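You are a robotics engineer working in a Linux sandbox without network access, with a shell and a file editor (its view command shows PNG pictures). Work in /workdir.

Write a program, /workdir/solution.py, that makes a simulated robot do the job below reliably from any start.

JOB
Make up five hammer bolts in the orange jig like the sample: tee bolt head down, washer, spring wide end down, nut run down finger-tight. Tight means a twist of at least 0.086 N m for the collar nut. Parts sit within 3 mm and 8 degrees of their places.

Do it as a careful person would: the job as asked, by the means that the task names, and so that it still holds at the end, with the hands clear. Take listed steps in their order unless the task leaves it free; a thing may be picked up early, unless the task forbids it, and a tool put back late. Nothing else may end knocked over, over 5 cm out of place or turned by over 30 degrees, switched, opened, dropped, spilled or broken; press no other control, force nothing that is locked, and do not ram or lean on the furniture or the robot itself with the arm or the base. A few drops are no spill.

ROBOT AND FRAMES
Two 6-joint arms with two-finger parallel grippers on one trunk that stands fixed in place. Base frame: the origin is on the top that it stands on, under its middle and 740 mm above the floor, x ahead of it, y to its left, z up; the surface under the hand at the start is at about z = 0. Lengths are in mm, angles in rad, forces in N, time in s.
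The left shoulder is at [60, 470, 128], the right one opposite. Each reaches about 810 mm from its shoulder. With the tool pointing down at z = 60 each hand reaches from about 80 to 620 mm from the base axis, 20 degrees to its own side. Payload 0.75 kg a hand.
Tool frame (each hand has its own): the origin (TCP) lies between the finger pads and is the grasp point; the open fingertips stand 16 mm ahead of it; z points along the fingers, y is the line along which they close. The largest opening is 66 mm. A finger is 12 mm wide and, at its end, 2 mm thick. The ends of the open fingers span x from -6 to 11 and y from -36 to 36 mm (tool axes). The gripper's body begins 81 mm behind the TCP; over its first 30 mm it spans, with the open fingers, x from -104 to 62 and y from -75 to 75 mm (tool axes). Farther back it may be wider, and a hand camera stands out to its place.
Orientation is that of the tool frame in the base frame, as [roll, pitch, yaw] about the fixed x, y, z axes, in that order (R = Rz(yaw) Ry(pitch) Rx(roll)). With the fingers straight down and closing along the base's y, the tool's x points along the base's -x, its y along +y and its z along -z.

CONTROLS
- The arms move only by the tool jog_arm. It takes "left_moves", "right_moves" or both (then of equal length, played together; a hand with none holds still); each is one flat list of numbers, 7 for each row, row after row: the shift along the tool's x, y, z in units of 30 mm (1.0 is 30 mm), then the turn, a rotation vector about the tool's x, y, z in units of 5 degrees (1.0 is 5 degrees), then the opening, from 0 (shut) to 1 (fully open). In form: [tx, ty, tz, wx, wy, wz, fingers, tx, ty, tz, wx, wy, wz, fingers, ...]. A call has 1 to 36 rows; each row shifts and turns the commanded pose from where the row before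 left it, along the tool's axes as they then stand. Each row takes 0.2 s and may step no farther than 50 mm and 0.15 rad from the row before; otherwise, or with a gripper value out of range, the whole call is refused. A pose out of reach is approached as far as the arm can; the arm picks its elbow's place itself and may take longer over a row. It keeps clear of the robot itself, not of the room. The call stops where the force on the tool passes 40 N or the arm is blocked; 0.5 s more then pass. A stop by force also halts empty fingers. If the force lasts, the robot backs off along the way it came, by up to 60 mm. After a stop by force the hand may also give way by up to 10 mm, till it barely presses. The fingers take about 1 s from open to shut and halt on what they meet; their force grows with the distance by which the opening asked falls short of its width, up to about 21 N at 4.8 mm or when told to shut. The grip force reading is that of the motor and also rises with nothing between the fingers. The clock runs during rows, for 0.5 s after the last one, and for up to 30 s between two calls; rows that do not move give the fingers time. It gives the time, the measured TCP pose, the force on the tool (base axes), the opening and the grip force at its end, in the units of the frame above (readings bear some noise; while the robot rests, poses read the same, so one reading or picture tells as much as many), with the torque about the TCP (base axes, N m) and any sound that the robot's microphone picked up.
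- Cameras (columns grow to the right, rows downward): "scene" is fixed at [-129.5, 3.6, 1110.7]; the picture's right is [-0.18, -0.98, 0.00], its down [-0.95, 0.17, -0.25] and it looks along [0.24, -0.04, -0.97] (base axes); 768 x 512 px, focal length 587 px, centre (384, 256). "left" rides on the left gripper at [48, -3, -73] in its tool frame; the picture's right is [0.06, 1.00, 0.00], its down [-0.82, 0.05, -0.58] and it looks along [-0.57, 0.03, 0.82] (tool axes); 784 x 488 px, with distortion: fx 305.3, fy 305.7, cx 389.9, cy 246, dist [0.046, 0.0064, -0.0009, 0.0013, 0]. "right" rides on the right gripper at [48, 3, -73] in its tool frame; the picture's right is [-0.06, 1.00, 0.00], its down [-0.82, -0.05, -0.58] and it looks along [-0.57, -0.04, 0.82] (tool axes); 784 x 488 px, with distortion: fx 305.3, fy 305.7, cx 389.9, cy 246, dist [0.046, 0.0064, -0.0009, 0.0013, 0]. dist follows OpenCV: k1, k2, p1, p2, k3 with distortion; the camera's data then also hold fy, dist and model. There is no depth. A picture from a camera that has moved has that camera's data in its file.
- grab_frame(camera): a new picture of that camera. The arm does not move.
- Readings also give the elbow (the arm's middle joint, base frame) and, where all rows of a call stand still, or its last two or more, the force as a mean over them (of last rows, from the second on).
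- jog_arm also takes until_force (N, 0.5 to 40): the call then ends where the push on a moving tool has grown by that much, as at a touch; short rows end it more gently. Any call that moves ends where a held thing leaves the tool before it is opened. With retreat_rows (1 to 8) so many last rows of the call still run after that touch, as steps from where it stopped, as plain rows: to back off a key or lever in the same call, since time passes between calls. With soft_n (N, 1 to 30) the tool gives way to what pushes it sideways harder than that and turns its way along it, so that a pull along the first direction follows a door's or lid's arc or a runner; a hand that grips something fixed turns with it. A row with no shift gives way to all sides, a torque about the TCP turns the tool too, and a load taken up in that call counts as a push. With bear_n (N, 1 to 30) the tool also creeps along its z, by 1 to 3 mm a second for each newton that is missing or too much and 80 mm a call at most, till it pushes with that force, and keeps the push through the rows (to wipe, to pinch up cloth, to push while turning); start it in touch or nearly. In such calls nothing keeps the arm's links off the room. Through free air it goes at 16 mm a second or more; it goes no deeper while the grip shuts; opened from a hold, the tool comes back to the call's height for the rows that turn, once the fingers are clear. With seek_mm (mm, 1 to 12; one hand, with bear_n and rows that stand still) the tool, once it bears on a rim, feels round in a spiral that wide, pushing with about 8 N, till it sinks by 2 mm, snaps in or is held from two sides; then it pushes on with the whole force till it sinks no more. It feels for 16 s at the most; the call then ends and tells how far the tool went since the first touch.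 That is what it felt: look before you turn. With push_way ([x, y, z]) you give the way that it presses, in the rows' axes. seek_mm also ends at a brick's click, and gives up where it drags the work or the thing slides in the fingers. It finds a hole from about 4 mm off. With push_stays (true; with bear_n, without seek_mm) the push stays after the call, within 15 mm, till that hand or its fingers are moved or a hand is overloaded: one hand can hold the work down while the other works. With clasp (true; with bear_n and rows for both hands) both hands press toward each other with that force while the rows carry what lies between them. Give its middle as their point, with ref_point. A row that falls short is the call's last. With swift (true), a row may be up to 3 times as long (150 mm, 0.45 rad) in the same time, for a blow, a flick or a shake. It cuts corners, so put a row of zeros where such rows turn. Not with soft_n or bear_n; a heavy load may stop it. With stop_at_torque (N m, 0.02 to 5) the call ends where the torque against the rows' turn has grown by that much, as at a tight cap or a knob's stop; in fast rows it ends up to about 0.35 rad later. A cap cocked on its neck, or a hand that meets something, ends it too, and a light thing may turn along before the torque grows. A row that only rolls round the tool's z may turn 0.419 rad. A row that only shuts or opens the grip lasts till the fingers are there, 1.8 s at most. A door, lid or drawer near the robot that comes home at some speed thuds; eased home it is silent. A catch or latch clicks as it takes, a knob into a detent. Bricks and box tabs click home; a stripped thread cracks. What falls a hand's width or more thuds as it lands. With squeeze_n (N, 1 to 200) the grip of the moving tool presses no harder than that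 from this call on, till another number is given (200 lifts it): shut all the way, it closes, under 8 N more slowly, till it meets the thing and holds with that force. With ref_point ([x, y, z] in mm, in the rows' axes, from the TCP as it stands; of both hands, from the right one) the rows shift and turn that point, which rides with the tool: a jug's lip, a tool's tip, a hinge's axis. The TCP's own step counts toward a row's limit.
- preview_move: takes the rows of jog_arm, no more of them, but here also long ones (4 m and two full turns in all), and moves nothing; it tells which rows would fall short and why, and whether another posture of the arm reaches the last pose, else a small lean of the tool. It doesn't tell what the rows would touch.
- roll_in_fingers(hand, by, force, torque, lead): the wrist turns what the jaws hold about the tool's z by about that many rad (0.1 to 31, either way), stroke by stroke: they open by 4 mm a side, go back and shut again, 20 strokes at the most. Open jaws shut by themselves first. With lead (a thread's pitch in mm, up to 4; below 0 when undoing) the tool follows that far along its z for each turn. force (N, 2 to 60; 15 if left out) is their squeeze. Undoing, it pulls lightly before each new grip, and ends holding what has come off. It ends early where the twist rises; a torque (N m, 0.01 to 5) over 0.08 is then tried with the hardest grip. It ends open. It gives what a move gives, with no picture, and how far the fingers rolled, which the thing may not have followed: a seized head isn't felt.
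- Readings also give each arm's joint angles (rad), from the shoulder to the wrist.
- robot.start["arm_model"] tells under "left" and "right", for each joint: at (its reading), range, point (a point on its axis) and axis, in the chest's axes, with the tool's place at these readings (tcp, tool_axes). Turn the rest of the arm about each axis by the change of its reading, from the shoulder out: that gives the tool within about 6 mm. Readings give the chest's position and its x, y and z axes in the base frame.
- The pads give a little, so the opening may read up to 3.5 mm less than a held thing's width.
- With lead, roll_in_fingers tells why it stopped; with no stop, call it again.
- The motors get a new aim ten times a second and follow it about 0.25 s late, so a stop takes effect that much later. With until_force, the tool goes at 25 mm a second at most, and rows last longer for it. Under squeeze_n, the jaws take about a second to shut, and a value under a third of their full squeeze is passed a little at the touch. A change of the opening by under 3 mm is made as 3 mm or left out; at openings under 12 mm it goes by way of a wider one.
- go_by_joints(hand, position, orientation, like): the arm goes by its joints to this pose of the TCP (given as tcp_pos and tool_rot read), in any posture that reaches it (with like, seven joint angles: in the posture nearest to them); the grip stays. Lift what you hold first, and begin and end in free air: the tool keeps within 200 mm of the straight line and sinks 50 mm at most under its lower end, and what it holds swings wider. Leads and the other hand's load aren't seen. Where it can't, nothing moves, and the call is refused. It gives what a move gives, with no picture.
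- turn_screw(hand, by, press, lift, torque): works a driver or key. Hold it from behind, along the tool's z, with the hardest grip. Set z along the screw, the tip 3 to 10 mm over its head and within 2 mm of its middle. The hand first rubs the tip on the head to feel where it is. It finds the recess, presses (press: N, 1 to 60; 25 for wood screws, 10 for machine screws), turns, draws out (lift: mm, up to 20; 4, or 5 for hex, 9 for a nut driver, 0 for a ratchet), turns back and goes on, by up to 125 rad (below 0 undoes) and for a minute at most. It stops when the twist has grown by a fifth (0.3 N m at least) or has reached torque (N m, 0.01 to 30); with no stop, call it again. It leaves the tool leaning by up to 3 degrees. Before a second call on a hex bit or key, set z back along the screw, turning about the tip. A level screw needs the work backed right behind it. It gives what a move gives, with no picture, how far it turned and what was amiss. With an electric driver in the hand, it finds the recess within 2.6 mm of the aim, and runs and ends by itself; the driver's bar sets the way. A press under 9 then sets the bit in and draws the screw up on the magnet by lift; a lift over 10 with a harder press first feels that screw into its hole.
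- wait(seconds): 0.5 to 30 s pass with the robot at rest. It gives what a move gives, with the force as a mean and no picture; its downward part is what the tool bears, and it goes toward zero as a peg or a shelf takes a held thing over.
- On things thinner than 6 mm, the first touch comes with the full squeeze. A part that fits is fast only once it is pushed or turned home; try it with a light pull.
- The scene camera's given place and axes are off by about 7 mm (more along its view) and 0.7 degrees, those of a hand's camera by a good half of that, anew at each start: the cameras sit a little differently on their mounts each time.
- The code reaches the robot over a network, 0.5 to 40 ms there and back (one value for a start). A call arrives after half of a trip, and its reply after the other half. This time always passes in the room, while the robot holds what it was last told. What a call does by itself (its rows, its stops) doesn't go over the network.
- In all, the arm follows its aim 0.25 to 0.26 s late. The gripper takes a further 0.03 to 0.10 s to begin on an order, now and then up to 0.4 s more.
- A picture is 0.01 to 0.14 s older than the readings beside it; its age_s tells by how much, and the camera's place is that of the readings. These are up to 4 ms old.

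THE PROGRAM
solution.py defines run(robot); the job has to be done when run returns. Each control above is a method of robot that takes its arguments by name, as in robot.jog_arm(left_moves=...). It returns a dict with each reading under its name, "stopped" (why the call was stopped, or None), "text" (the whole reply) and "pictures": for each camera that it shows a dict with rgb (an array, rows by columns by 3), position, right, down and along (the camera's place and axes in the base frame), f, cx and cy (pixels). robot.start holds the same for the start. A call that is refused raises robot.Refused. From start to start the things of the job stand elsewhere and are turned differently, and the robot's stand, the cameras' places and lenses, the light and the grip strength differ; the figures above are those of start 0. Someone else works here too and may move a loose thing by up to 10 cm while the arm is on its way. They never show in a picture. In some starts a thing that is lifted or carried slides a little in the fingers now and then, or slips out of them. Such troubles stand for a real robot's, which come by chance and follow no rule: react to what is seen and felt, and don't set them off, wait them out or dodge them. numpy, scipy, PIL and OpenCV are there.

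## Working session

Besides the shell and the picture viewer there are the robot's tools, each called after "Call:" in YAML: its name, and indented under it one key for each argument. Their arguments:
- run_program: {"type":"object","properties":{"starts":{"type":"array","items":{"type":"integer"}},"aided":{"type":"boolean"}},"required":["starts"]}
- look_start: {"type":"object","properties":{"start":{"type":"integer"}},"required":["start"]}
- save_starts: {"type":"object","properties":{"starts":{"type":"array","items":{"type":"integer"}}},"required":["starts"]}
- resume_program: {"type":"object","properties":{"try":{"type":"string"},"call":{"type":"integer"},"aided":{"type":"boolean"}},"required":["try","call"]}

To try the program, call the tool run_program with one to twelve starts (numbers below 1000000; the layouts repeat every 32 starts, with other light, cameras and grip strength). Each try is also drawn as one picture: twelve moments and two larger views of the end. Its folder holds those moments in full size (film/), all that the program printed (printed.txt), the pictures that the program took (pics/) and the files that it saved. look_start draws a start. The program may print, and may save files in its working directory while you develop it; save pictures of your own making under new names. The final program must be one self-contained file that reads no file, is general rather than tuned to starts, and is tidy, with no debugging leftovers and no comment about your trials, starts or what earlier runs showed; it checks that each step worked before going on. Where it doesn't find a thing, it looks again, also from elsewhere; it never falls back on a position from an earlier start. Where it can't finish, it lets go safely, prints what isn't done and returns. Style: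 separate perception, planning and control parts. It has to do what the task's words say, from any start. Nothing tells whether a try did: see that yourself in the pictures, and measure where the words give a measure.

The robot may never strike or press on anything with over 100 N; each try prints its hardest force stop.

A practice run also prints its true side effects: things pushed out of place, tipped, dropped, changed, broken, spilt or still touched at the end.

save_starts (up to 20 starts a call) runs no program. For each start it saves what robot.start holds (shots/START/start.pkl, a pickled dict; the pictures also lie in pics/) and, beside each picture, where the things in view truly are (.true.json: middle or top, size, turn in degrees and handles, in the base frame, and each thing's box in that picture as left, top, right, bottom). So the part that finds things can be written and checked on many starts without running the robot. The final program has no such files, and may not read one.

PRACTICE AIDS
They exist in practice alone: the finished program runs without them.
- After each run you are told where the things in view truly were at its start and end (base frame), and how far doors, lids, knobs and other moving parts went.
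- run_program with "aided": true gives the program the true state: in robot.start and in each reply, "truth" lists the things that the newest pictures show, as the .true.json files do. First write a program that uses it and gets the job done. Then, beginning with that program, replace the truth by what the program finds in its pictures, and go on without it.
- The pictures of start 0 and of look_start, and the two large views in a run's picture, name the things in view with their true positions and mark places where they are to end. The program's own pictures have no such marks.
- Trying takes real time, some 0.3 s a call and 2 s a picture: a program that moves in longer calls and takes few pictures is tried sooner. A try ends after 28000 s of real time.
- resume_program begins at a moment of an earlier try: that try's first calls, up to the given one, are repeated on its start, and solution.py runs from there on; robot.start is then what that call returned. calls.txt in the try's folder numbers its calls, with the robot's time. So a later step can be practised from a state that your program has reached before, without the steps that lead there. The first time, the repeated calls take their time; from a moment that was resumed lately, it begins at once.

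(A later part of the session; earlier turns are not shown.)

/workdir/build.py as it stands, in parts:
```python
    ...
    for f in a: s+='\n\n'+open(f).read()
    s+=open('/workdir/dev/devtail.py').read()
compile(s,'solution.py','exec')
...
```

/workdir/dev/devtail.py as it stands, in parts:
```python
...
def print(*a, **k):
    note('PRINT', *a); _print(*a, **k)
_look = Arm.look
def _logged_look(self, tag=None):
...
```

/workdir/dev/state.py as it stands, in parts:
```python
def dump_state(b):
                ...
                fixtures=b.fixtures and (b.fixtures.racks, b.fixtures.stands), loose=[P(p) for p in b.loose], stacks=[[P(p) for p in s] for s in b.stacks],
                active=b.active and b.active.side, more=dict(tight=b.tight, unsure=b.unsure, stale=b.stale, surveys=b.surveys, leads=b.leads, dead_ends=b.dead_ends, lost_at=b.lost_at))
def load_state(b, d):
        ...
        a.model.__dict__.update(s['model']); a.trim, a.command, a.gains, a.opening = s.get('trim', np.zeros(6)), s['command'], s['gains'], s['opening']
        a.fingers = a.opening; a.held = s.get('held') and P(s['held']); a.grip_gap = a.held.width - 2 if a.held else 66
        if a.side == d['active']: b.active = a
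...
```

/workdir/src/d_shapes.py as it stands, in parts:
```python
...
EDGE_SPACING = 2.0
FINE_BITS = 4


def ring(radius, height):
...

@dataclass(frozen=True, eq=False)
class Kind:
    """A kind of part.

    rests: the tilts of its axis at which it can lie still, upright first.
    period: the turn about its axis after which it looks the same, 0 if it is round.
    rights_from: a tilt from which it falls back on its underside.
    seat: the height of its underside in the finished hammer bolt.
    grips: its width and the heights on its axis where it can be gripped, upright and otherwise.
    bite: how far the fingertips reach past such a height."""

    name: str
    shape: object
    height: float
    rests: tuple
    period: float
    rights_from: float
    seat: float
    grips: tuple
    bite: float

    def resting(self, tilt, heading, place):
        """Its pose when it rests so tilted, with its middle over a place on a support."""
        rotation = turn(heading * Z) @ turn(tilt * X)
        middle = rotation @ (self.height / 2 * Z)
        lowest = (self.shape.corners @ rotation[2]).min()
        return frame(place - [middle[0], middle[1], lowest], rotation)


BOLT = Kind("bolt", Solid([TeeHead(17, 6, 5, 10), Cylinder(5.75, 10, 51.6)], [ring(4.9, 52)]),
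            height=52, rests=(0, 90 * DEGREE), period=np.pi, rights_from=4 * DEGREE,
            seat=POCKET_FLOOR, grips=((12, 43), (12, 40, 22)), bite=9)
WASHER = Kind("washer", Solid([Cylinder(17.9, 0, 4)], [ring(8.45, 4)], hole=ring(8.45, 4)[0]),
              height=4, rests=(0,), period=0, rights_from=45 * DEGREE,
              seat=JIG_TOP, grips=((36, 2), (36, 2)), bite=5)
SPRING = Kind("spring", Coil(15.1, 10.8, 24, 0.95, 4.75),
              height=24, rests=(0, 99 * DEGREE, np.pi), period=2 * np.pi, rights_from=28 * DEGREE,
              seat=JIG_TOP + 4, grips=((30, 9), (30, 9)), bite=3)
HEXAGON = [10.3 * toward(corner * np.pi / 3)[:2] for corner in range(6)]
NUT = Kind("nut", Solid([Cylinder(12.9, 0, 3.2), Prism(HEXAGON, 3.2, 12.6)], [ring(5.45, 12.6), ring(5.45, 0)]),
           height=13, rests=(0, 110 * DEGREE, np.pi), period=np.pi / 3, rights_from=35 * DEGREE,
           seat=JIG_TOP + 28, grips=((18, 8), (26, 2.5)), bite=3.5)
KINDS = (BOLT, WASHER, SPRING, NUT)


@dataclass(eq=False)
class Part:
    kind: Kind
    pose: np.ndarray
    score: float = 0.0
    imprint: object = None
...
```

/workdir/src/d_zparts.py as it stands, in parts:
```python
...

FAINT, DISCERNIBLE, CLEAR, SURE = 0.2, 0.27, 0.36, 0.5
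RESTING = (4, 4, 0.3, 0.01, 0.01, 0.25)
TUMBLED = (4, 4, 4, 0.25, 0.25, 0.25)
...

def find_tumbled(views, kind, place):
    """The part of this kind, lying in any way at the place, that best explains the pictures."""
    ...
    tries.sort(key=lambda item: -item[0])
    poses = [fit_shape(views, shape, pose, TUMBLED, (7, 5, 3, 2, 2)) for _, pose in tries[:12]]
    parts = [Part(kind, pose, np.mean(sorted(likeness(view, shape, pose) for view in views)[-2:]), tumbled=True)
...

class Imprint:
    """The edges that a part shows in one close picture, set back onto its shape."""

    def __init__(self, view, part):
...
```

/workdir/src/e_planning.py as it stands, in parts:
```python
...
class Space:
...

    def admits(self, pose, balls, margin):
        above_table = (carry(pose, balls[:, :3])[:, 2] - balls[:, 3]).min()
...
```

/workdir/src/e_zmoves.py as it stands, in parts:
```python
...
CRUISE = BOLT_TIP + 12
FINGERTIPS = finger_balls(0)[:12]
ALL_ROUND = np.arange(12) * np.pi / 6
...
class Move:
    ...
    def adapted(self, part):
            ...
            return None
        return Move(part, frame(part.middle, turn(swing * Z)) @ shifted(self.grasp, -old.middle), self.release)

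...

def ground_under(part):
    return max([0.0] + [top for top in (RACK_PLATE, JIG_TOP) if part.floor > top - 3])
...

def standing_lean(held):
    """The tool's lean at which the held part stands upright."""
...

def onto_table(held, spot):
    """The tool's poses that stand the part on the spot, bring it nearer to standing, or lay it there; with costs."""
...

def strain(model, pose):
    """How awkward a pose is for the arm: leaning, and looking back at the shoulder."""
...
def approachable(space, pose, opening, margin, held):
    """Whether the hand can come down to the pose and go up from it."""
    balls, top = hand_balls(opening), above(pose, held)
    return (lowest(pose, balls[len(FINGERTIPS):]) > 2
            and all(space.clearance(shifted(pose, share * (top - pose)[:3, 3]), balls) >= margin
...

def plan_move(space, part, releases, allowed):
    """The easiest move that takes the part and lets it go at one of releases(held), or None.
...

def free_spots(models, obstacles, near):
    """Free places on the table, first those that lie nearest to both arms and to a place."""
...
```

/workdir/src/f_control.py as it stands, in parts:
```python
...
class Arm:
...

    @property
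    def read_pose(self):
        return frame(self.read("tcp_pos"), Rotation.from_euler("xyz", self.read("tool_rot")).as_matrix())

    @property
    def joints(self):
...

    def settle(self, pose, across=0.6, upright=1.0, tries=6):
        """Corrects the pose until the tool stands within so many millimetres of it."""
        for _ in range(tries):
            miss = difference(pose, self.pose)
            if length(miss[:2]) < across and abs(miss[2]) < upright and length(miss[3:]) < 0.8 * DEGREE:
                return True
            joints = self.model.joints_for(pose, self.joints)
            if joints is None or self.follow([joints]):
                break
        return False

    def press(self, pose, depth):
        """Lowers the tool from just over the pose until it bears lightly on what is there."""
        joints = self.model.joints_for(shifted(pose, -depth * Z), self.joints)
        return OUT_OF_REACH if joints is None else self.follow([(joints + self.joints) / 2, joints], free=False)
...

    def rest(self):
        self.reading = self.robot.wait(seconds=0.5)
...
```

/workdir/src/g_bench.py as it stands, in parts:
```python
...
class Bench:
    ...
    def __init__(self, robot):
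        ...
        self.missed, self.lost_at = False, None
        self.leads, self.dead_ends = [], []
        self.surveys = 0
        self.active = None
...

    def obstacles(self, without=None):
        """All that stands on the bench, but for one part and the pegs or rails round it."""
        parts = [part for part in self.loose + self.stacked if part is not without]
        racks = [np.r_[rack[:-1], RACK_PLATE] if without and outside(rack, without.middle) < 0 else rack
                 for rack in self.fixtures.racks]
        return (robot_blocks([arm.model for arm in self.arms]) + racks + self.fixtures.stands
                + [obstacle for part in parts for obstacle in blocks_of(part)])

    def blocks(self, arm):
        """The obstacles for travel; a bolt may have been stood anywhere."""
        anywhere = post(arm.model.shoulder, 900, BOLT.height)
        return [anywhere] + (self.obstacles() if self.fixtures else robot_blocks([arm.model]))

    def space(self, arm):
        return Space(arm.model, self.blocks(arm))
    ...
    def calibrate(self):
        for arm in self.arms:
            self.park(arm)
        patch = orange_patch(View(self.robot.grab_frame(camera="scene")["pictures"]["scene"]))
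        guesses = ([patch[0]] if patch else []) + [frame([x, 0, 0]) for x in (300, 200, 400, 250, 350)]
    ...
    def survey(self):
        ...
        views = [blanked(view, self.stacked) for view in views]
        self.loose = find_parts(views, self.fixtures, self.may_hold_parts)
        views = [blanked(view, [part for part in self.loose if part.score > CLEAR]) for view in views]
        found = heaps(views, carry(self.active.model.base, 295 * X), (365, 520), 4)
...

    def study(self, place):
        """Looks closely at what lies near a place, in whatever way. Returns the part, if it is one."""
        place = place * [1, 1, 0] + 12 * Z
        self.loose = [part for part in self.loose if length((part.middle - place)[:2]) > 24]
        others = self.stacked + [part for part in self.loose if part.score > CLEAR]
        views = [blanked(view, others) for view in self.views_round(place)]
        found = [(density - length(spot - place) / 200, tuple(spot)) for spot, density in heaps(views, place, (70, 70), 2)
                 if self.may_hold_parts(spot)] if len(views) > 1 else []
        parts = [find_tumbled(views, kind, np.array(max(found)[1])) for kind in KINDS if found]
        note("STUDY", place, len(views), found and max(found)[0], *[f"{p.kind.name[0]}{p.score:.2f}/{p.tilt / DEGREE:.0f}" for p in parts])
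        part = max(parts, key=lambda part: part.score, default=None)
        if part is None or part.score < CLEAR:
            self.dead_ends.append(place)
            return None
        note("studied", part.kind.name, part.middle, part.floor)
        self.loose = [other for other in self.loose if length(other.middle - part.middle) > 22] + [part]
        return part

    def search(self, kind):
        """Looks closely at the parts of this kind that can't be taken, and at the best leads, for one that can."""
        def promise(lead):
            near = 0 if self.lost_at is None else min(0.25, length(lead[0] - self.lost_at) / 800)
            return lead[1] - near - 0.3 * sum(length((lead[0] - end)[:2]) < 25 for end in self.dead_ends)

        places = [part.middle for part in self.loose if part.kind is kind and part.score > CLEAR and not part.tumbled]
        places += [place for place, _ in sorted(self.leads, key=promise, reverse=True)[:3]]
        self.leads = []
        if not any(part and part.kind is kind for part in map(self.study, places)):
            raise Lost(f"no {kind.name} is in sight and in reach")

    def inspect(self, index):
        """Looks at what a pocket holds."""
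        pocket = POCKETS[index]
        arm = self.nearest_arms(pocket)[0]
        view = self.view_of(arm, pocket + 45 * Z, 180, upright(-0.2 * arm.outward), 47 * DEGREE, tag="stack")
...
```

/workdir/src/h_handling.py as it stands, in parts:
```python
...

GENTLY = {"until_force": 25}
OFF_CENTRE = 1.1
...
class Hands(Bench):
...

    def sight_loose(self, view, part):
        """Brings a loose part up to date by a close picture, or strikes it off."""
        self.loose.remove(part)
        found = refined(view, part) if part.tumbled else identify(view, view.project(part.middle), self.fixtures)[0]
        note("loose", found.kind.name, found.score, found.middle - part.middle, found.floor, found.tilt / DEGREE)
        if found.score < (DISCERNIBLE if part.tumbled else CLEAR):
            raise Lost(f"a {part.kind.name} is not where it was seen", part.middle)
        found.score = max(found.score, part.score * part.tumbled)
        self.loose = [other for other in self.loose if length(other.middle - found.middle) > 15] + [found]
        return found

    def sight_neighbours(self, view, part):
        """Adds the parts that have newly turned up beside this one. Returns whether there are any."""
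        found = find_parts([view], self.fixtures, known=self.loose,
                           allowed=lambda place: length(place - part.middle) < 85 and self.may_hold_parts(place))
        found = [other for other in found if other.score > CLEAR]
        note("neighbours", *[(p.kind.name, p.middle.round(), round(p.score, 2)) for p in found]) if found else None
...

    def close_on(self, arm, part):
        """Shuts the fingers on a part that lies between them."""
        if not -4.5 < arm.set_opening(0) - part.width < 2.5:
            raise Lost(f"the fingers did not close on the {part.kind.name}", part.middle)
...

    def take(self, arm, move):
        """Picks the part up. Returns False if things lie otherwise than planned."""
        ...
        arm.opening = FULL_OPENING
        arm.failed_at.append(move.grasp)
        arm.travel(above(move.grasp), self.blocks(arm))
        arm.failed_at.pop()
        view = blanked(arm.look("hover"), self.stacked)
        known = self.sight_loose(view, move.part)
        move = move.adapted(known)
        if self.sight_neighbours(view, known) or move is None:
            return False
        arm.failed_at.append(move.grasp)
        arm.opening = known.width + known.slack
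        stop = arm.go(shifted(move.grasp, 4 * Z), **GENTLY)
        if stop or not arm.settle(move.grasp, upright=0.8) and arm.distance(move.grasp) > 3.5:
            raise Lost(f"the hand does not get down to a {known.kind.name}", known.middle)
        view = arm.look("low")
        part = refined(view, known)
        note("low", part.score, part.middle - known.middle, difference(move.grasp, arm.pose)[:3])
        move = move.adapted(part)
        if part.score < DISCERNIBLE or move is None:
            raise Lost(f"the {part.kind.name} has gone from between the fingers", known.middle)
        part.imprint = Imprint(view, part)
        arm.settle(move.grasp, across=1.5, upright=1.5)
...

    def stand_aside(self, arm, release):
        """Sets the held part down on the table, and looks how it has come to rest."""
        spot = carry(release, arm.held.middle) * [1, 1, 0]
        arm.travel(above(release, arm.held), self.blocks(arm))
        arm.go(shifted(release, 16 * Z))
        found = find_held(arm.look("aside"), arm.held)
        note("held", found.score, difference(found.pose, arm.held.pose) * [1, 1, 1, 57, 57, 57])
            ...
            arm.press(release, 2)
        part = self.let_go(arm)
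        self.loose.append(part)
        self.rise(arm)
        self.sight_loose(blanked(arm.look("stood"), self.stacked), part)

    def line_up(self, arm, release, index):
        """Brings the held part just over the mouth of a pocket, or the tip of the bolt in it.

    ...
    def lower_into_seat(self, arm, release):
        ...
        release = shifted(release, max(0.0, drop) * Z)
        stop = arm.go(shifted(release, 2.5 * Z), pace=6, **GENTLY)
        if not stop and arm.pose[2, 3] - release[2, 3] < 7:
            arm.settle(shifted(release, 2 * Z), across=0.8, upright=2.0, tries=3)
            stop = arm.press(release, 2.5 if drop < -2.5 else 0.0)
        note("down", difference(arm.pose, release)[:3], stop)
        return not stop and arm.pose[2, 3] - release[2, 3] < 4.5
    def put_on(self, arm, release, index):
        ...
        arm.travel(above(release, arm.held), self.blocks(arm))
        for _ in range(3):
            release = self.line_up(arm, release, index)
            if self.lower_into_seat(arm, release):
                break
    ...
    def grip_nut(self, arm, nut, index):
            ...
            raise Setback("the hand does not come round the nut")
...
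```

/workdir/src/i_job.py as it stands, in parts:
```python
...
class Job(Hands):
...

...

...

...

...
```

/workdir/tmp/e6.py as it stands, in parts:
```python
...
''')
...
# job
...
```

View /workdir/tmp/a.png

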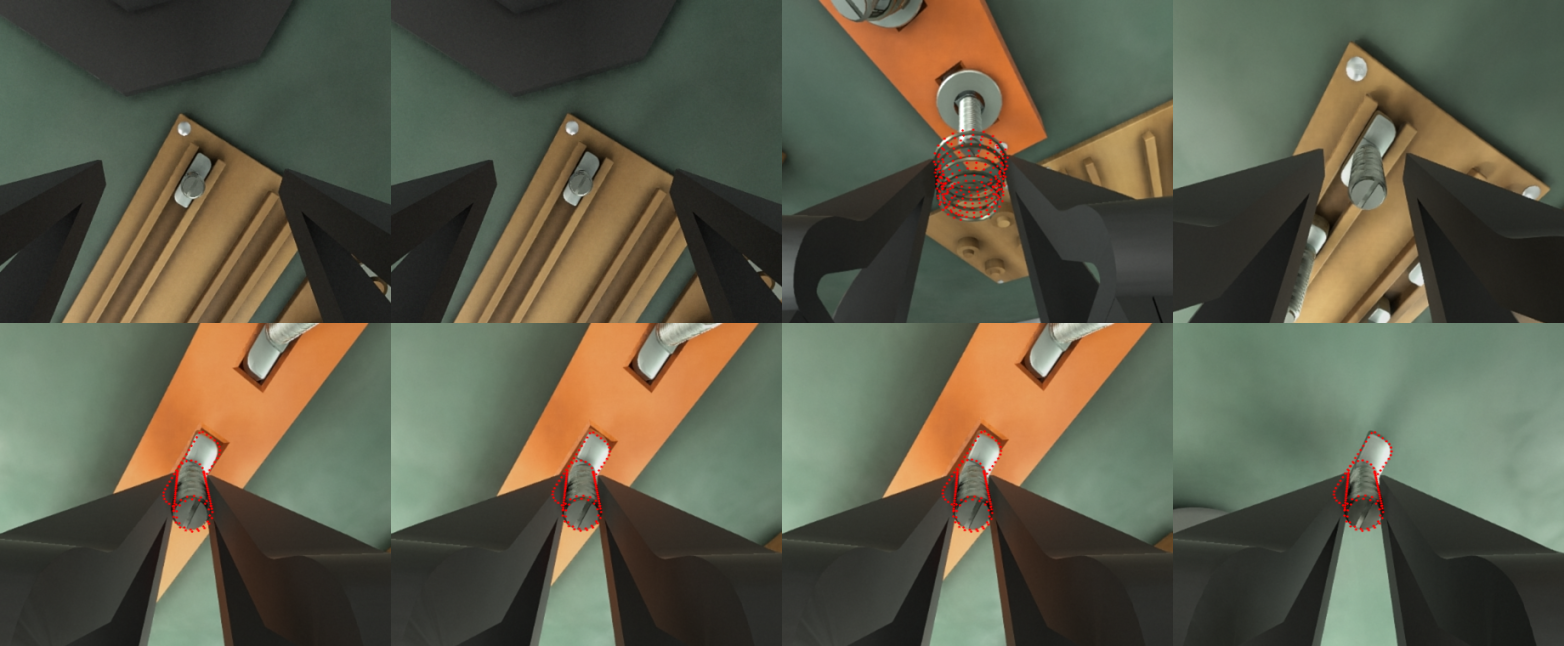

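```bash
cd /workdir && cp -r src tmp/src_025 && cat > tmp/e30.py <<'E'
exec(open('/workdir/tmp/ed.py').read())
# ---- shapes
between('d_shapes.py','@dataclass(frozen=True, eq=False)\nclass Kind:','    def resting(','''@dataclass(frozen=True, eq=False)
class Grip:
    """A point of a part for the pads, its width there, and the line of closing unless any across its axis will do."""

    point: np.ndarray
    width: float
    line: np.ndarray = None


@dataclass(frozen=True, eq=False)
class Kind:
    """A kind of part.

    balance: the height of its centre of mass.
    rests: the tilts of its axis at which it can lie still, upright first.
    period: the turn about its axis after which it looks the same, 0 if it is round.
    seat: the height of its underside in the finished hammer bolt.
    grip, other_grips: how it is gripped when it stands upright, and otherwise, the best first.
    bite: how far the fingertips reach past a grip's point."""

    name: str
    shape: object
    height: float
    balance: float
    rests: tuple
    period: float
    seat: float
    grip: Grip
    other_grips: tuple
    bite: float

''')
between('d_shapes.py','BOLT = Kind(','KINDS = ','''BOLT = Kind("bolt", Solid([TeeHead(17, 6, 5, 10), Cylinder(5.75, 10, 51.6)], [ring(4.9, 52)]),
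            height=52, balance=18.4, rests=(0, 90 * DEGREE), period=np.pi, seat=POCKET_FLOOR, bite=9,
            grip=Grip(43 * Z, 12),
            other_grips=(Grip(40 * Z, 12), Grip(22 * Z, 12), Grip(5 * Z + 13 * X, 12, Y), Grip(5 * Z - 13 * X, 12, Y),
                         Grip(5 * Z, 34, X), Grip(26 * Z, 52, Z)))
WASHER = Kind("washer", Solid([Cylinder(17.9, 0, 4)], [ring(8.45, 4)], hole=ring(8.45, 4)[0]),
              height=4, balance=2, rests=(0,), period=0, seat=JIG_TOP, bite=5,
              grip=Grip(2 * Z, 36), other_grips=(Grip(2 * Z, 36), Grip(2 * Z, 4, Z)))
SPRING = Kind("spring", Coil(15.1, 10.8, 24, 0.95, 4.75),
              height=24, balance=11, rests=(0, 99 * DEGREE, np.pi), period=2 * np.pi, seat=JIG_TOP + 4, bite=3,
              grip=Grip(9 * Z, 30), other_grips=(Grip(9 * Z, 30),))
HEXAGON = [10.3 * toward(corner * np.pi / 3)[:2] for corner in range(6)]
NUT = Kind("nut", Solid([Cylinder(12.9, 0, 3.2), Prism(HEXAGON, 3.2, 12.6)], [ring(5.45, 12.6), ring(5.45, 0)]),
           height=13, balance=5, rests=(0, 110 * DEGREE, np.pi), period=np.pi / 3, seat=JIG_TOP + 28, bite=3.5,
           grip=Grip(8 * Z, 18), other_grips=(Grip(2.5 * Z, 26), Grip(6.3 * Z, 13, Z)))
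''')
between('d_shapes.py','    @property\n    def grips(self):','    @property\n    def slack','''    @property
    def credible(self):
        return self.tumbled or self.score > CLEAR

''')
sub('d_shapes.py','FINE_BITS = 4\n','FINE_BITS = 4\nFAINT, DISCERNIBLE, CLEAR, SURE = 0.2, 0.27, 0.36, 0.5\n')
sub('d_zparts.py','FAINT, DISCERNIBLE, CLEAR, SURE = 0.2, 0.27, 0.36, 0.5\n','')
sub('d_shapes.py','class Part:\n','class Part:\n    """A part as it was seen; a tumbled one was found close up, and may lie in any way."""\n\n')
# ---- fixtures
sub('d_tfixtures.py','    def holds_sample(','''    def ground(self, place):
        """The height of the jig's top, a rack's plate or the table at the place."""
        if outside(self.jig, place) < 0:
            return JIG_TOP
        return RACK_PLATE if self.near_rack(place, 0) else 0.0

    def near_rack(self, place, distance):
        return any(outside(rack, place) < distance for rack in self.racks)

    def holds_sample(''')
# ---- tumbled fit
between('d_zparts.py','    poses = [fit_shape(views, shape, pose, TUMBLED','\n\nclass Imprint','''    best = max((fitted_freely(views, kind, pose) for _, pose in tries[:12]), key=lambda part: part.score)
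    spun = [best.pose @ frame(rotation=turn(spin * DEGREE * Z)) for spin in (-30, -15, 15, 30)]
    return max([best] + [fitted_freely(views, kind, pose) for pose in spun], key=lambda part: part.score)
''')
sub('d_zparts.py','def find_tumbled(','''def fitted_freely(views, kind, pose):
    """A part fitted with all its freedom, and rated by the three best pictures; less if it sinks into the table."""
    part = Part(kind, fit_shape(views, kind.shape, pose, TUMBLED, (7, 5, 3, 2, 2)), tumbled=True)
    scores = sorted(likeness(view, kind.shape, part.pose) for view in views)
    return replace(part, score=np.mean(scores[-3:]) * np.interp(part.floor, [-8, -2], [0.5, 1]))


def find_tumbled(''')
# ---- planning
sub('e_planning.py','    def admits(','''    def around(self, pose):
        """The space without the low things that the fingertips are right over at this pose."""
        tip = carry(pose, FINGERTIP * Z)
        return Space(self.model, [low for low in self.blocks if low[-1] > JIG_TOP or outside(low, tip) > 0])

    def admits(''')
between('e_zmoves.py','@dataclass\nclass Move:','    @property\n    def held','''@dataclass
class Move:
    """A part, its width where it is gripped, and the tool's poses when it takes it and when it lets it go.

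    With touch, the fingertips go down on to what the part lies on."""

    part: Part
    width: float
    touch: bool
    grasp: np.ndarray
    release: np.ndarray = None

    @property
    def opening(self):
        return min(FULL_OPENING, self.width + self.part.slack)

    @property
    def poise(self):
        """The pose in which the open hand is still free."""
        return shifted(self.grasp, 2 * self.touch * Z)

''')
sub('e_zmoves.py','        return Move(part, frame(part.middle, turn(swing * Z)) @ shifted(self.grasp, -old.middle), self.release)','        return replace(self, part=part, grasp=frame(part.middle, turn(swing * Z)) @ shifted(self.grasp, -old.middle))')
between('e_zmoves.py','def ground_under(','def standing_lean(','''def grip_headings(part, grip):
    """The headings of the hand that suit a grip; with costs."""
    if grip.line is not None:
        line = part.pose[:3, :3] @ grip.line
        return [(0, bearing(line) + spin) for spin in (-np.pi / 2, np.pi / 2) if abs(line[2]) < 0.35]
    if part.lying:
        return [(0, bearing(part.pose[:3, 2]) + spin) for spin in (0, np.pi)]
    usual = ALL_ROUND[::2] if part.kind is NUT else ALL_ROUND
    spins = [(0, spin) for spin in usual] + [(8, spin) for spin in ALL_ROUND + np.pi / 12]
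    return [(cost, bearing(part.pose[:3, 0]) + spin) for cost, spin in spins]


def grasps(part, fixtures):
    """The moves that put the pads well on the part with the fingertips clear of the ground; with costs.

    In a rack it is better to keep the fingertips over the rails, if they still reach the part."""
    kind = part.kind
    pad = [0.0 if kind is NUT else PAD_MIDDLE, 0, FINGERTIP - kind.bite]
    for rank, grip in enumerate([kind.grip] if part.upright else kind.other_grips):
        point = carry(part.pose, grip.point)
        for (cost, heading), lean in itertools.product(grip_headings(part, grip), LEANS):
            rotation = leaning(heading, lean)
            pose = frame(point - rotation @ pad, rotation)
            tips, ground = lowest(pose, FINGERTIPS), fixtures.ground(point)
            if part.tumbled and fixtures.near_rack(point, 12):
                reachable = RACK_TOP - tips < kind.bite - 1
                ground, cost = (RACK_TOP, cost) if reachable else (ground, cost + 80)
            grasp = shifted(pose, max(0.0, ground + 0.4 - tips) * Z)
            yield cost + 15 * rank, Move(part, grip.width, tips < ground + 2, grasp)


''')
between('e_zmoves.py','def onto_table(','def strain(','''def rights_from(held):
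    """The tilt about the closing line from which the held part surely falls back on its underside."""
    corners = held.kind.shape.corners
    foot = abs(corners[corners[:, 2] < 1] @ np.cross(held.pose[1, :3], Z)).max()
    return 0.6 * (np.arctan2(foot, held.kind.balance) - 12 * DEGREE)


def righting_leans(held):
    """The tool's leans that stand the held part up, or lay an overturned one on its side; with costs."""
    standing = standing_lean(held)
    leans = [(0, standing)]
    if abs(standing) > 0.6:
        leans += [(6, standing - np.sign(standing) * rights_from(held))]
    if abs(standing) > 2.3:
        leans += [(30, standing - np.sign(standing) * 95 * DEGREE)]
    return [(cost, lean) for cost, lean in leans if abs(lean) < LEANS.max() + 0.02 and abs(held.pose[1, 2]) < 0.3]


def onto_table(held, spot, anyhow):
    """The tool's poses that set the part down on the spot, righting it unless any way will do; with costs."""
    for cost, lean in righting_leans(held) + [(70, 0)] * anyhow:
        pose = lowered(held, leaning(0, lean), 0 * Z)
        fall = Part(held.kind, pose @ held.pose).floor
        for heading in ALL_ROUND:
            yield cost + fall / 2, frame(spot, turn(heading * Z)) @ pose


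''')
sub('e_zmoves.py','    balls, top = hand_balls(opening), above(pose, held)\n','    space, balls, top = space.around(pose), hand_balls(opening), above(pose, held)\n')
between('e_zmoves.py','def plan_move(','def free_spots(','''def plan_move(space, takings, releases, allowed):
    """The easiest of the takings, completed by one of releases(held), or None.

    The arm has the last word on each pose by allowed(pose)."""
    options = []
    for effort, move in takings:
        if joints_at(space.model, move.grasp) is not None:
            effort += strain(space.model, move.grasp)
            options += [(effort + cost + strain(space.model, release), replace(move, release=release))
                        for cost, release in releases(move.held)]
    options.sort(key=lambda option: option[0])
    known = {}

    def works(move, pose, margin):
        key = (margin, np.round(pose * [50, 50, 50, 0.5]).astype(int).tobytes())
        if key not in known:
            known[key] = approachable(space, pose, move.opening, margin, move.held) and allowed(pose)
        return known[key]

    for margin, (_, move) in itertools.product((7.0, 2.0), options):
        if works(move, move.grasp, margin) and works(move, move.release, margin):
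            return move
    return None


''')
# ---- control
between('f_control.py','    def settle(','    def press(','''    def settle(self, pose, across=0.6, upright=1.0, tries=6):
        """Corrects the pose until the tool stands within so many millimetres of it."""
        trim = self.trim
        for _ in range(tries):
            miss = difference(pose, self.pose)
            if length(miss[:2]) < across and abs(miss[2]) < upright and length(miss[3:]) < 0.8 * DEGREE:
                return True
            joints = self.model.joints_for(pose, self.joints)
            if joints is None or self.follow([joints]):
                break
        self.trim = (trim + self.trim) / 2
        return False

''')
sub('f_control.py','    def rest(self):','''    def wiggle(self):
        """Rolls the hand a little either way."""
        return self.jog([self.command @ frame(rotation=turn(0.07 * side * Z)) for side in (1, 1, -1, -1, 0, 0)])

    def rest(self):''')
# ---- bench
sub('g_bench.py','        self.leads, self.dead_ends = [], []\n','        self.leads, self.studied = [], []\n        self.felt = []\n')
between('g_bench.py','    def obstacles(','    def blocks(','''    def obstacles(self, without=None):
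        """All that stands on the bench, but for one part and the pegs or rails round it."""
        parts = [part for part in self.loose + self.stacked if part is not without]
        racks = [np.r_[rack[:-1], RACK_PLATE] if without and outside(rack, without.middle) < 30 * without.tumbled
                 else rack for rack in self.fixtures.racks]
        return (robot_blocks([arm.model for arm in self.arms]) + racks + self.fixtures.stands + [self.fixtures.jig]
                + self.felt + [obstacle for part in parts for obstacle in blocks_of(part)])

    def lacking(self, kind):
        """How many more parts of this kind are needed than are known to lie about."""
        needed = sum(len(stack) <= KINDS.index(kind) for stack in self.stacks)
        return needed - sum(part.kind is kind and part.credible for part in self.loose)

''')
sub('g_bench.py','''        self.loose = find_parts(views, self.fixtures, self.may_hold_parts)
        views = [blanked(view, [part for part in self.loose if part.score > CLEAR]) for view in views]''','''        tumbled = [part for part in self.loose if part.tumbled]
        self.loose = tumbled + find_parts(views, self.fixtures, self.may_hold_parts, known=tumbled)
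        views = [blanked(view, [part for part in self.loose if part.credible]) for view in views]''')
between('g_bench.py','    def study(','    def inspect(','''    def study(self, place):
        """Looks closely for a lacking part that lies near a place, in whatever way. Returns it, or None."""
        place = place * [1, 1, 0] + 12 * Z
        self.studied.append(place)
        self.loose = [part for part in self.loose if length((part.middle - place)[:2]) > 24]
        others = self.stacked + [part for part in self.loose if part.credible]
        views = [blanked(view, others) for view in self.views_round(place)]
        found = [(density - length(spot - place) / 200, tuple(spot)) for spot, density in heaps(views, place, (80, 80), 2)
                 if self.may_hold_parts(spot)] if len(views) > 1 else []
        kinds = [kind for kind in KINDS if self.lacking(kind) > 0] or KINDS
        for _, spot in sorted(found, reverse=True)[:2]:
            parts = [find_tumbled(views, kind, np.array(spot)) for kind in kinds]
            note("STUDY", place, len(views), np.array(spot), *[f"{p.kind.name[0]}{p.score:.2f}/{p.tilt / DEGREE:.0f}" for p in parts])
            part = max(parts, key=lambda part: part.score)
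            if part.score > DISCERNIBLE:
                note("studied", part.kind.name, part.middle, part.floor)
                self.loose = [other for other in self.loose if length(other.middle - part.middle) > 12] + [part]
                return part
        note("STUDY", place, len(views), "nothing")
        return None

    def search(self, kind):
        """Looks closely at the parts of this kind that can't be taken, and at the best leads, for one that can."""
        def promise(lead):
            near = 0 if self.lost_at is None else min(0.25, length(lead[0] - self.lost_at) / 800)
            return lead[1] - near - 0.15 * sum(length((lead[0] - place)[:2]) < 25 for place in self.studied)

        places = [part.middle for part in self.loose if part.kind is kind and part.credible]
        places += [place for place, _ in sorted(self.leads, key=promise, reverse=True)[:3]]
        self.leads = []
        if not any(part and part.kind is kind for part in map(self.study, places)):
            raise Lost(f"no {kind.name} is in sight and in reach")

''')
# ---- handling
sub('h_handling.py','"until_force": 25','"until_force": 30')
between('h_handling.py','    def sight_loose(','    def sight_neighbours(','''    def sight_loose(self, view, part):
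        """Brings a loose part up to date by a close picture, or strikes it off."""
        self.loose.remove(part)
        found = None if part.tumbled else identify(view, view.project(part.middle), self.fixtures)[0]
        note("ident", found.kind.name, found.score, found.middle - part.middle, found.tilt / DEGREE) if found and not found.credible else None
        if not (found and found.credible):
            found = refined(view, part)
            note("refined", found.score)
            if found.score < (DISCERNIBLE if part.tumbled else SURE):
                raise Lost(f"a {part.kind.name} is not where it was seen", part.middle)
        note("loose", found.kind.name, found.score, found.middle - part.middle, found.floor, found.tilt / DEGREE)
        self.loose = [other for other in self.loose if length(other.middle - found.middle) > 12] + [found]
        return found

''')
sub('h_handling.py','if other.score > CLEAR]','if other.credible]')
sub('h_handling.py','''    def close_on(self, arm, part):''','''    def close_on(self, arm, part, width):''')
sub('h_handling.py','arm.set_opening(0) - part.width < 2.5','arm.set_opening(0) - width < 2.5')
between('h_handling.py','        arm.failed_at.append(move.grasp)\n        arm.opening = known.width','    def stand_aside(','''        arm.failed_at.append(move.grasp)
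        self.reach_down(arm, move)
        view = arm.look("low")
        part = refined(view, known)
        note("low", part.score, part.middle - known.middle, difference(move.poise, arm.pose)[:3])
        move = move.adapted(part)
        if part.score < (FAINT if part.tumbled else DISCERNIBLE) or move is None:
            raise Lost(f"the {part.kind.name} has gone from between the fingers", known.middle)
        part.imprint = Imprint(view, part)
        arm.settle(move.poise, across=1.5, upright=1.5)
        if move.touch:
            arm.press(move.grasp, 2.5)
        self.close_on(arm, part, move.width)
        self.loose.remove(known)
        self.felt = []
        arm.failed_at.pop()
        self.rise(arm)
        return True

''')
sub('h_handling.py','    def take(self, arm, move):','''    def reach_down(self, arm, move):
        """Brings the open fingers round a part; what stops them is kept in mind as an obstacle."""
        arm.opening = move.opening
        stop = arm.go(shifted(move.poise, 3 * Z), **GENTLY)
        if not stop and arm.pose[2, 3] < move.poise[2, 3] + 8:
            if arm.settle(move.poise, upright=0.8) or arm.distance(move.poise) < 3.5:
                return
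        tips = carry(arm.pose, [[PAD_MIDDLE, side * (arm.gap / 2 + 2), FINGERTIP] for side in (-1, 1)])
        self.felt += [post(tip, 3, tip[2]) for tip in tips if tip[2] < RACK_TOP + 5]
        raise Lost(f"the hand does not get down to a {move.part.kind.name}", move.part.middle)

    def take(self, arm, move):''')
sub('h_handling.py','''        part = self.let_go(arm)
        self.loose.append(part)
        self.rise(arm)
''','''        part = self.let_go(arm)
        if part.tilt > 1:
            self.missed, self.lost_at = True, part.middle
            return self.rise(arm)
        self.loose.append(part)
        self.rise(arm)
''')
sub('h_handling.py','''        stop = arm.go(shifted(release, 2.5 * Z), pace=6, **GENTLY)
        if not stop and arm.pose''','''        stop = arm.go(shifted(release, 2.5 * Z), pace=6, **GENTLY)
        if not stop and arm.pose[2, 3] - release[2, 3] > 6:
            note("wiggle", difference(arm.pose, release)[:3])
            stop = arm.wiggle()
        if not stop and arm.pose''')
sub('h_handling.py','''        arm.travel(above(release, arm.held), self.blocks(arm))
        for _ in range(3):
            release = self.line_up''','''        for _ in range(3):
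            arm.travel(above(release, arm.held), self.blocks(arm))
            release = self.line_up''')
sub('h_handling.py','arm.set_opening(0) - nut.width < 3','arm.set_opening(0) - NUT.grip.width < 3')
# ---- job
sub('i_job.py','part.kind is kind and part.score > CLEAR)','part.kind is kind and part.credible)')
sub('i_job.py','self.obstacles(part)), part, releases, arm.allows)','self.obstacles(part)), grasps(part, self.fixtures), releases, arm.allows)')
sub('i_job.py','''        obstacles = self.obstacles(part) + [self.fixtures.jig]
        return free_spots([arm.model for arm in self.arms], obstacles, part.middle)''','''        return free_spots([arm.model for arm in self.arms], self.obstacles(part), part.middle)''')
between('i_job.py','    def relay(','    def advance(','''    def relay(self, parts):
        """An arm and a move that set one of the parts where it can be taken better, or None."""
        for anyhow, part in itertools.product((False, True), parts):
            for spot in self.spots(part):
                if (anyhow or part.upright) and length((spot - part.middle)[:2]) < 30:
                    continue
                for arm in self.nearest_arms(part.middle):
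                    move = self.plan(arm, part, lambda held: onto_table(held, spot, anyhow))
                    if move:
                        return arm, move
        return None

''')
sub('i_job.py','''            for arm in self.arms:
                arm.failed_at.clear()
''','''            self.felt = []
            for arm in self.arms:
                arm.failed_at.clear()
''')
sub('i_job.py','onto_table(arm.held, spot)]','onto_table(arm.held, spot, anyhow=True)]')
sub('i_job.py','move.release[:3, 3], lean_of(move.grasp) / DEGREE)','move.release[:3, 3], lean_of(move.grasp) / DEGREE, lean_of(move.release) / DEGREE, move.width, "to", move.held.at(move.release @ move.held.pose).tilt / DEGREE)')
sub('dev/state.py','dead_ends=b.dead_ends','studied=b.studied, felt=b.felt')
sub('dev/state.py','a.held.width - 2','a.held.kind.grip.width - 2')
E
python3 tmp/e30.py && python3 build.py && grep -n "ground_under\|\.width\|rights_from\|dead_ends\|\.grips" src/*.py
```

```text
src/e_zmoves.py:29:        return min(FULL_OPENING, self.width + self.part.slack)
src/e_zmoves.py:101:            yield cost + 15 * rank, Move(part, grip.width, tips < ground + 2, grasp)
src/e_zmoves.py:136:def rights_from(held):
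src/e_zmoves.py:148:        leans += [(6, standing - np.sign(standing) * rights_from(held))]
src/h_handling.py:111:        self.close_on(arm, part, move.width)
src/h_handling.py:262:        if not -3 < arm.set_opening(0) - NUT.grip.width < 3:
src/i_job.py:74:            note("RELAY", kind.name, arm.side, move.part.middle, move.release[:3, 3], lean_of(move.grasp) / DEGREE, lean_of(move.release) / DEGREE, move.width, "to", move.held.at(move.release @ move.held.pose).tilt / DEGREE)
```

```bash
cd /workdir && python3 - <<'E'
exec(open('/workdir/tmp/ed.py').read())
sub('h_handling.py','move.poise[2, 3] + 8:','move.poise[2, 3] + 10:')
E
cat > tmp/x31.py <<'E'
# practice harness: lets parts fall on purpose, to exercise the recovery; nuts are only set on
PATIENCE = 9
_take = Job.take
def take(self, arm, move):
    if len(self.robot.log) > 1500: raise KeyboardInterrupt
    ok = _take(self, arm, move)
    rng = self.__dict__.setdefault('rng', np.random.default_rng(int(abs(self.robot.start['left_tcp_pos'][0]) * 10) + SEED))
    if ok and not move.part.tumbled and getattr(self, 'dropped_at', -1) != self.progress() and rng.random() < DROP[move.part.kind.name]:
        self.dropped_at = self.progress()
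        if rng.random() < 0.25:
            goal = shifted(arm.pose, rng.uniform(0.2, 0.9) * (above(move.release, arm.held) - arm.pose)[:3, 3])
            with contextlib.suppress(Setback): arm.travel(goal, self.blocks(arm))
        name, arm.held = arm.held.kind.name, None
        arm.set_opening(min(66, arm.gap + 8)); arm.opening = 0; arm.fingers = 0
        note('DROP', name, carry(arm.pose, FINGERTIP * Z))
        arm.opening = 40
        raise Lost(f'dev drop {name}', carry(arm.pose, FINGERTIP * Z))
    return ok
Job.take = take
def run_down(self, arm, index):
    self.sight_nut(arm, index, min(self.stacks[index][-1].pose[2, 3], NUT_PERCH)); self.rise(arm)
    self.tight.add(index); self.unsure.discard(index)
    if len(self.tight) == 5: raise KeyboardInterrupt
Job.run_down = run_down
_print0 = print
_run0 = run
def run(robot):
    try: _run0(robot)
    except KeyboardInterrupt: print('stop at', robot.bench.progress())
SEED = 0
DROP = dict(bolt=0.5, washer=0.3, spring=0.4, nut=0.4)
E
cat > tmp/quiet.py <<'E'
E
python3 - <<'E'
exec(open('/workdir/tmp/ed.py').read())
sub('dev/devtail.py',"    note('PRINT', *a); _print(*a, **k)","    note('PRINT', *a)\n    if not (globals().get('QUIET') and str(a[0]).startswith('Setback')): _print(*a, **k)")
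E
echo "QUIET = True" >> tmp/x31.py
python3 build.py tmp/x31.py && cat > tmp/k5.py <<'E'
exec(open('/workdir/tmp/g7.py').read().split("\nif __name__")[0])
import time
for name,call in (('023_start24',76),('023_start24',196),('024_start5',67),('024_start5',184),('025_start10',27)):
    R=Run(name); call=[n['call'] for n in R.notes if n['call']>=call][1]
    R,b=at(name,call); j=Job.__new__(Job); j.__dict__.update(b.__dict__); j.felt=[]
    st=[n for n in R.notes if n['call']==call][0]['state']
    for a in j.arms: a.allows=lambda p:True
    for p in j.loose:
        if not p.upright and p.score>0.33:
            t=time.time(); r=j.relay([p])
            if r:
                a,m=r; print(name,call,p.kind.name,p.middle,round(p.tilt/DEGREE),p.tumbled,'->',a.side,'lean',round(lean_of(m.grasp)/DEGREE),round(lean_of(m.release)/DEGREE),m.width,m.touch,'held',m.held.pose[:3,3],'to',m.release[:3,3],round(m.held.at(m.release@m.held.pose).tilt/DEGREE),round(time.time()-t,1))
            else: print(name,call,p.kind.name,'none',round(time.time()-t,1))
E
python3 tmp/k5.py
```

```text
023_start24 81 bolt [-264.38  117.77   14.68] 105 True -> left lean 45 42 12 True held [35.75  0.   27.78] to [-179.91  -74.84   50.5 ] 19 0.5
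023_start24 200 bolt [-180.82  -77.43   12.63] 106 True -> right lean 35 53 12 False held [ 2.59 -0.48 20.91] to [-160.15  -87.38   20.69] 19 0.7
024_start5 77 bolt [53.8  45.38  4.3 ] 90 True -> right lean 45 40 12 True held [22.82  0.   -3.29] to [-116.86   19.55   22.8 ] 95 0.5
024_start5 187 bolt [-120.14   24.92    4.96] 91 False -> left lean 35 53 34 True held [ 1.43  0.   14.91] to [-65.6   50.    35.03] 4 2.9
025_start10 38 nut none 2.4
025_start10 38 washer [ 88.61 337.87  18.28] 42 True -> left lean 0 1 36 False held [ 0.67  0.   12.49] to [-180.88  -76.53   25.2 ] 43 0.1
```

```bash
cd /workdir && cat > tmp/e31.py <<'E'
exec(open('/workdir/tmp/ed.py').read())
between('e_zmoves.py','def righting_leans(','def strain(','''def onto_table(held, spot, tilt):
    """The tool's poses that set the part down on the spot; with costs.

    The tilt is 0 to stand it up, ON_ITS_SIDE, or None to leave it as it comes."""
    standing = standing_lean(held)
    if tilt is None:
        leans = [(70, 0.0)]
    elif abs(held.pose[1, 2]) < 0.3:
        leans = [(0, standing - np.sign(standing) * tilt)]
        leans += [(6, standing - np.sign(standing) * rights_from(held))] * (tilt == 0 and abs(standing) > 0.6)
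    else:
        leans = []
    for cost, lean in leans:
        pose = lowered(held, leaning(0, lean), 0 * Z)
        fall = Part(held.kind, pose @ held.pose).floor
        if abs(lean) < LEANS.max() + 0.02 and (fall < 8 or tilt is None):
            for heading in ALL_ROUND:
                yield cost + fall / 2, frame(spot, turn(heading * Z)) @ pose


''')
sub('e_zmoves.py','(tilt == 0 and abs(standing) > 0.6)','bool(tilt == 0 and abs(standing) > 0.6)')
sub('e_zmoves.py','FINGERTIPS = finger','ON_ITS_SIDE = 95 * DEGREE\nFINGERTIPS = finger')
sub('i_job.py','''parts):
            for spot in self.spots(part):''','''parts):
            tilt = None if anyhow else ON_ITS_SIDE if part.tilt > 135 * DEGREE else 0
            for spot in self.spots(part):''')
sub('i_job.py','onto_table(held, spot, anyhow))','onto_table(held, spot, tilt))')
sub('i_job.py','''                       for cost, release in onto_table(arm.held, spot, anyhow=True)]''','''                       for tilt in (0, None) for cost, release in onto_table(arm.held, spot, tilt)]''')
E
python3 tmp/e31.py && python3 tmp/k5.py && cat > tmp/k6.py <<'E'
exec(open('/workdir/tmp/g7.py').read().split("\nif __name__")[0])
import time
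R,b=at('024_start5',187); j=Job.__new__(Job); j.__dict__.update(b.__dict__); j.felt=[]
for a in j.arms: a.allows=lambda p:True
j.loose=[p for p in j.loose if p.upright and p.credible]; base=list(j.loose)
rng=np.random.default_rng(1)
for kind,tilt in ((BOLT,90),(SPRING,99),(SPRING,180),(NUT,110),(NUT,180)):
    out=[]
    for k in range(10):
        while True:
            place=np.array([rng.uniform(-280,250),rng.uniform(-420,250),0.])
            if min(outside(o,place) for o in j.obstacles())>25: break
        p=Part(kind,kind.resting(tilt*DEGREE,rng.uniform(0,6.28),place),0.5,tumbled=True); j.loose=base+[p]
        t=time.time(); r=j.relay([p]); j.loose=base
        out.append(f'({place[0]:.0f},{place[1]:.0f}) '+('NONE' if not r else f'{r[0].side[0]} {lean_of(r[1].grasp)/DEGREE:.0f}/{lean_of(r[1].release)/DEGREE:.0f} w{r[1].width} ->{r[1].held.at(r[1].release@r[1].held.pose).tilt/DEGREE:.0f}')+f' {time.time()-t:.0f}s')
    print(kind.name,tilt,' | '.join(out),flush=True)
E
python3 tmp/k6.py
```

```text
023_start24 81 bolt [-264.38  117.77   14.68] 105 True -> left lean 45 42 12 True held [35.75  0.   27.78] to [-179.91  -74.84   50.5 ] 19 0.3
023_start24 200 bolt [-180.82  -77.43   12.63] 106 True -> right lean 35 53 12 False held [ 2.59 -0.48 20.91] to [-160.15  -87.38   20.69] 19 0.4
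024_start5 77 bolt [53.8  45.38  4.3 ] 90 True -> left lean 8 0 34 True held [ 7.79  0.   12.26] to [-120.     42.96   25.53] 98 3.1
024_start5 187 bolt [-120.14   24.92    4.96] 91 False -> left lean 0 0 12 True held [-37.99  -0.    10.76] to [-154.     60.39   18.28] 91 3.4
025_start10 38 nut none 1.5
025_start10 38 washer [ 88.61 337.87  18.28] 42 True -> left lean 0 1 36 False held [ 0.67  0.   12.49] to [-180.88  -76.53   25.2 ] 43 0.1
bolt 90 (-204,216) l 35/55 w12 ->0 0s | (-56,135) l 25/0 w12 ->115 4s | (11,-402) r 0/0 w12 ->90 2s | (-66,-284) r 25/0 w12 ->115 3s | (118,-232) r 35/55 w12 ->0 0s | (240,224) l 35/55 w12 ->0 0s | (-195,230) l 0/0 w12 ->90 3s | (206,-393) r 45/45 w12 ->0 0s | (-37,-378) r 35/55 w12 ->0 0s | (-142,143) l 0/0 w12 ->90 3s
spring 99 (-202,129) l 55/18 w30 ->26 0s | (137,-292) r 25/48 w30 ->26 0s | (173,157) l 35/38 w30 ->26 0s | (102,140) l 35/38 w30 ->26 0s | (-166,8) r 8/0 w30 ->107 2s | (231,-319) r 35/38 w30 ->26 0s | (194,-137) r 25/48 w30 ->26 0s | (207,134) l 45/28 w30 ->26 0s | (127,-278) r 0/0 w30 ->99 1s | (-247,133) l 25/0 w30 ->124 1s
spring 180 (-81,-208) r 45/40 w30 ->95 1s | (-185,-155) r 45/40 w30 ->95 1s | (-78,66) l 45/40 w30 ->95 1s | (55,123) l 45/40 w30 ->95 1s | (8,-288) r 45/40 w30 ->95 1s | (-151,-248) r 45/40 w30 ->95 1s | (-143,91) l 45/40 w30 ->95 1s | (-212,-168) r 45/40 w30 ->95 1s | (72,-115) r 45/40 w30 ->95 1s | (-87,-120) r 45/40 w30 ->95 1s
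nut 110 (-130,-210) r 35/41 w26 ->34 0s | (122,-20) r 35/41 w26 ->34 0s | (86,-85) r 35/41 w26 ->34 0s | (-21,-277) r 25/51 w26 ->34 0s | (-124,95) l 0/0 w26 ->110 2s | (-201,227) l 0/0 w26 ->110 2s | (-124,147) l 35/41 w26 ->34 0s | (88,-71) r 25/51 w26 ->34 0s | (-173,242) l 35/41 w26 ->34 0s | (-89,10) r 0/0 w26 ->110 3s
nut 180 (-78,-82) r 45/40 w26 ->95 1s | (-129,81) l 45/40 w26 ->95 1s | (-169,186) l 45/40 w26 ->95 1s | (-141,149) l 45/40 w26 ->95 1s | (-88,90) l 45/40 w26 ->95 1s | (-162,-43) r 45/40 w26 ->95 1s | (-240,225) l 45/40 w26 ->95 1s | (44,-397) r 45/40 w26 ->95 0s | (78,-38) r 45/40 w26 ->95 1s | (225,-317) r 45/40 w26 ->95 0s
```

```bash
cd /workdir && cat > tmp/k7.py <<'E'
exec(open('/workdir/tmp/g7.py').read().split("\nif __name__")[0])
import time
for run,call in (('024_start5',187),('023_start24',86)):
  R,b=at(run,call); j=Job.__new__(Job); j.__dict__.update(b.__dict__); j.felt=[]
  for a in j.arms: a.allows=lambda p:True
  j.loose=[p for p in j.loose if p.upright and p.credible]; base=list(j.loose)
  print([a.model.shoulder.round() for a in j.arms])
  spots=j.spots(Part(BOLT,np.eye(4)))
  for kind,tilt in ((BOLT,90),(NUT,110)):
    for spot in spots[:4]:
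        out=[]
        for h in ALL_ROUND:
            p=Part(kind,kind.resting(tilt*DEGREE,h+np.pi/2,spot),0.5,tumbled=True); j.loose=base+[p]
            out.append(''.join(a.side[0] if any(j.plan(a,p,lambda held:onto_table(held,s,0)) for s in spots[:3]) else '-' for a in j.arms))
        print(kind.name,spot[:2],' '.join(out),flush=True)
E
python3 tmp/k7.py
```

```text
[array([-203.,  490.,  129.]), array([-204., -448.,  129.])]
bolt [-120.   25.] lr l- l- -- -- -- -- -- -- -r -r -r
bolt [-160.    0.] lr lr l- -- -- -- -- -- -- -- -r -r
bolt [-160.   50.] lr l- l- -- -- -- -- -- -- -- -r lr
bolt [-120.  -25.] lr lr lr lr -- -- -- -- -r -- -r -r
nut [-120.   25.] lr l- lr lr -- -- -- -- -- lr lr -r
nut [-160.    0.] lr lr l- -- -- -- -- -- -- -- -r lr
nut [-160.   50.] lr lr l- -- -- -- -- -- -- -- -r lr
nut [-120.  -25.] lr lr lr lr -- -- -- -- -r -r -r -r
[array([-244.,  389.,  129.]), array([-250., -550.,  130.])]
bolt [-180.  -75.] lr lr l- -- -- -- -- -- -- -- -r lr
bolt [-120.  -75.] lr l- l- l- l- lr -- lr -r -r -r -r
bolt [-160. -125.] lr lr lr lr -- -- -- -- -r -- -r -r
bolt [-180.  -25.] lr l- l- -- l- -- -- -- -- -- lr lr
nut [-180.  -75.] lr lr lr lr -- -- -- -- -- lr lr lr
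nut [-120.  -75.] lr l- l- l- lr lr -- lr lr lr lr lr
nut [-160. -125.] lr lr lr lr -- -- -- -- -r -r -r -r
nut [-180.  -25.] lr l- l- l- l- -- -- -- -- -- lr lr
```

```bash
cd /workdir && cat > tmp/e32.py <<'E'
exec(open('/workdir/tmp/ed.py').read())
sub('e_zmoves.py','''    The tilt is 0 to stand it up, ON_ITS_SIDE, or None to leave it as it comes."""''','''    The tilt is 0 to stand it up, ON_ITS_SIDE, or None to leave it as it comes. A part that will lie
    should point away from the camera mast, so that a hand can lean over it."""''')
sub('e_zmoves.py','''            for heading in ALL_ROUND:
                yield cost + fall / 2, frame(spot, turn(heading * Z)) @ pose
''','''            for release in (frame(spot, turn(heading * Z)) @ pose for heading in ALL_ROUND):
                yield cost + fall / 2 - 12 * (tilt != 0) * (release @ held.pose)[0, 2], release
''')
sub('e_zmoves.py','[(70, 0.0)]','[(80, 0.0)]')
E
python3 tmp/e32.py && python3 tmp/k5.py && python3 build.py tmp/x31.py && cp -r src tmp/src_026
```

```text
023_start24 81 bolt [-264.38  117.77   14.68] 105 True -> left lean 45 42 12 True held [35.75  0.   27.78] to [-179.91  -74.84   50.5 ] 19 0.4
023_start24 200 bolt [-180.82  -77.43   12.63] 106 True -> right lean 35 53 12 False held [ 2.59 -0.48 20.91] to [-160.15  -87.38   20.69] 19 0.5
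024_start5 77 bolt [53.8  45.38  4.3 ] 90 True -> left lean 8 0 34 True held [ 7.79  0.   12.26] to [-137.96   25.     25.53] 98 5.3
024_start5 187 bolt [-120.14   24.92    4.96] 91 False -> left lean 0 0 12 True held [-37.99  -0.    10.76] to [-149.61   44.     18.28] 91 6.3
025_start10 38 nut none 2.6
025_start10 38 washer [ 88.61 337.87  18.28] 42 True -> left lean 0 1 36 False held [ 0.67  0.   12.49] to [-180.88  -76.53   25.2 ] 43 0.1
```

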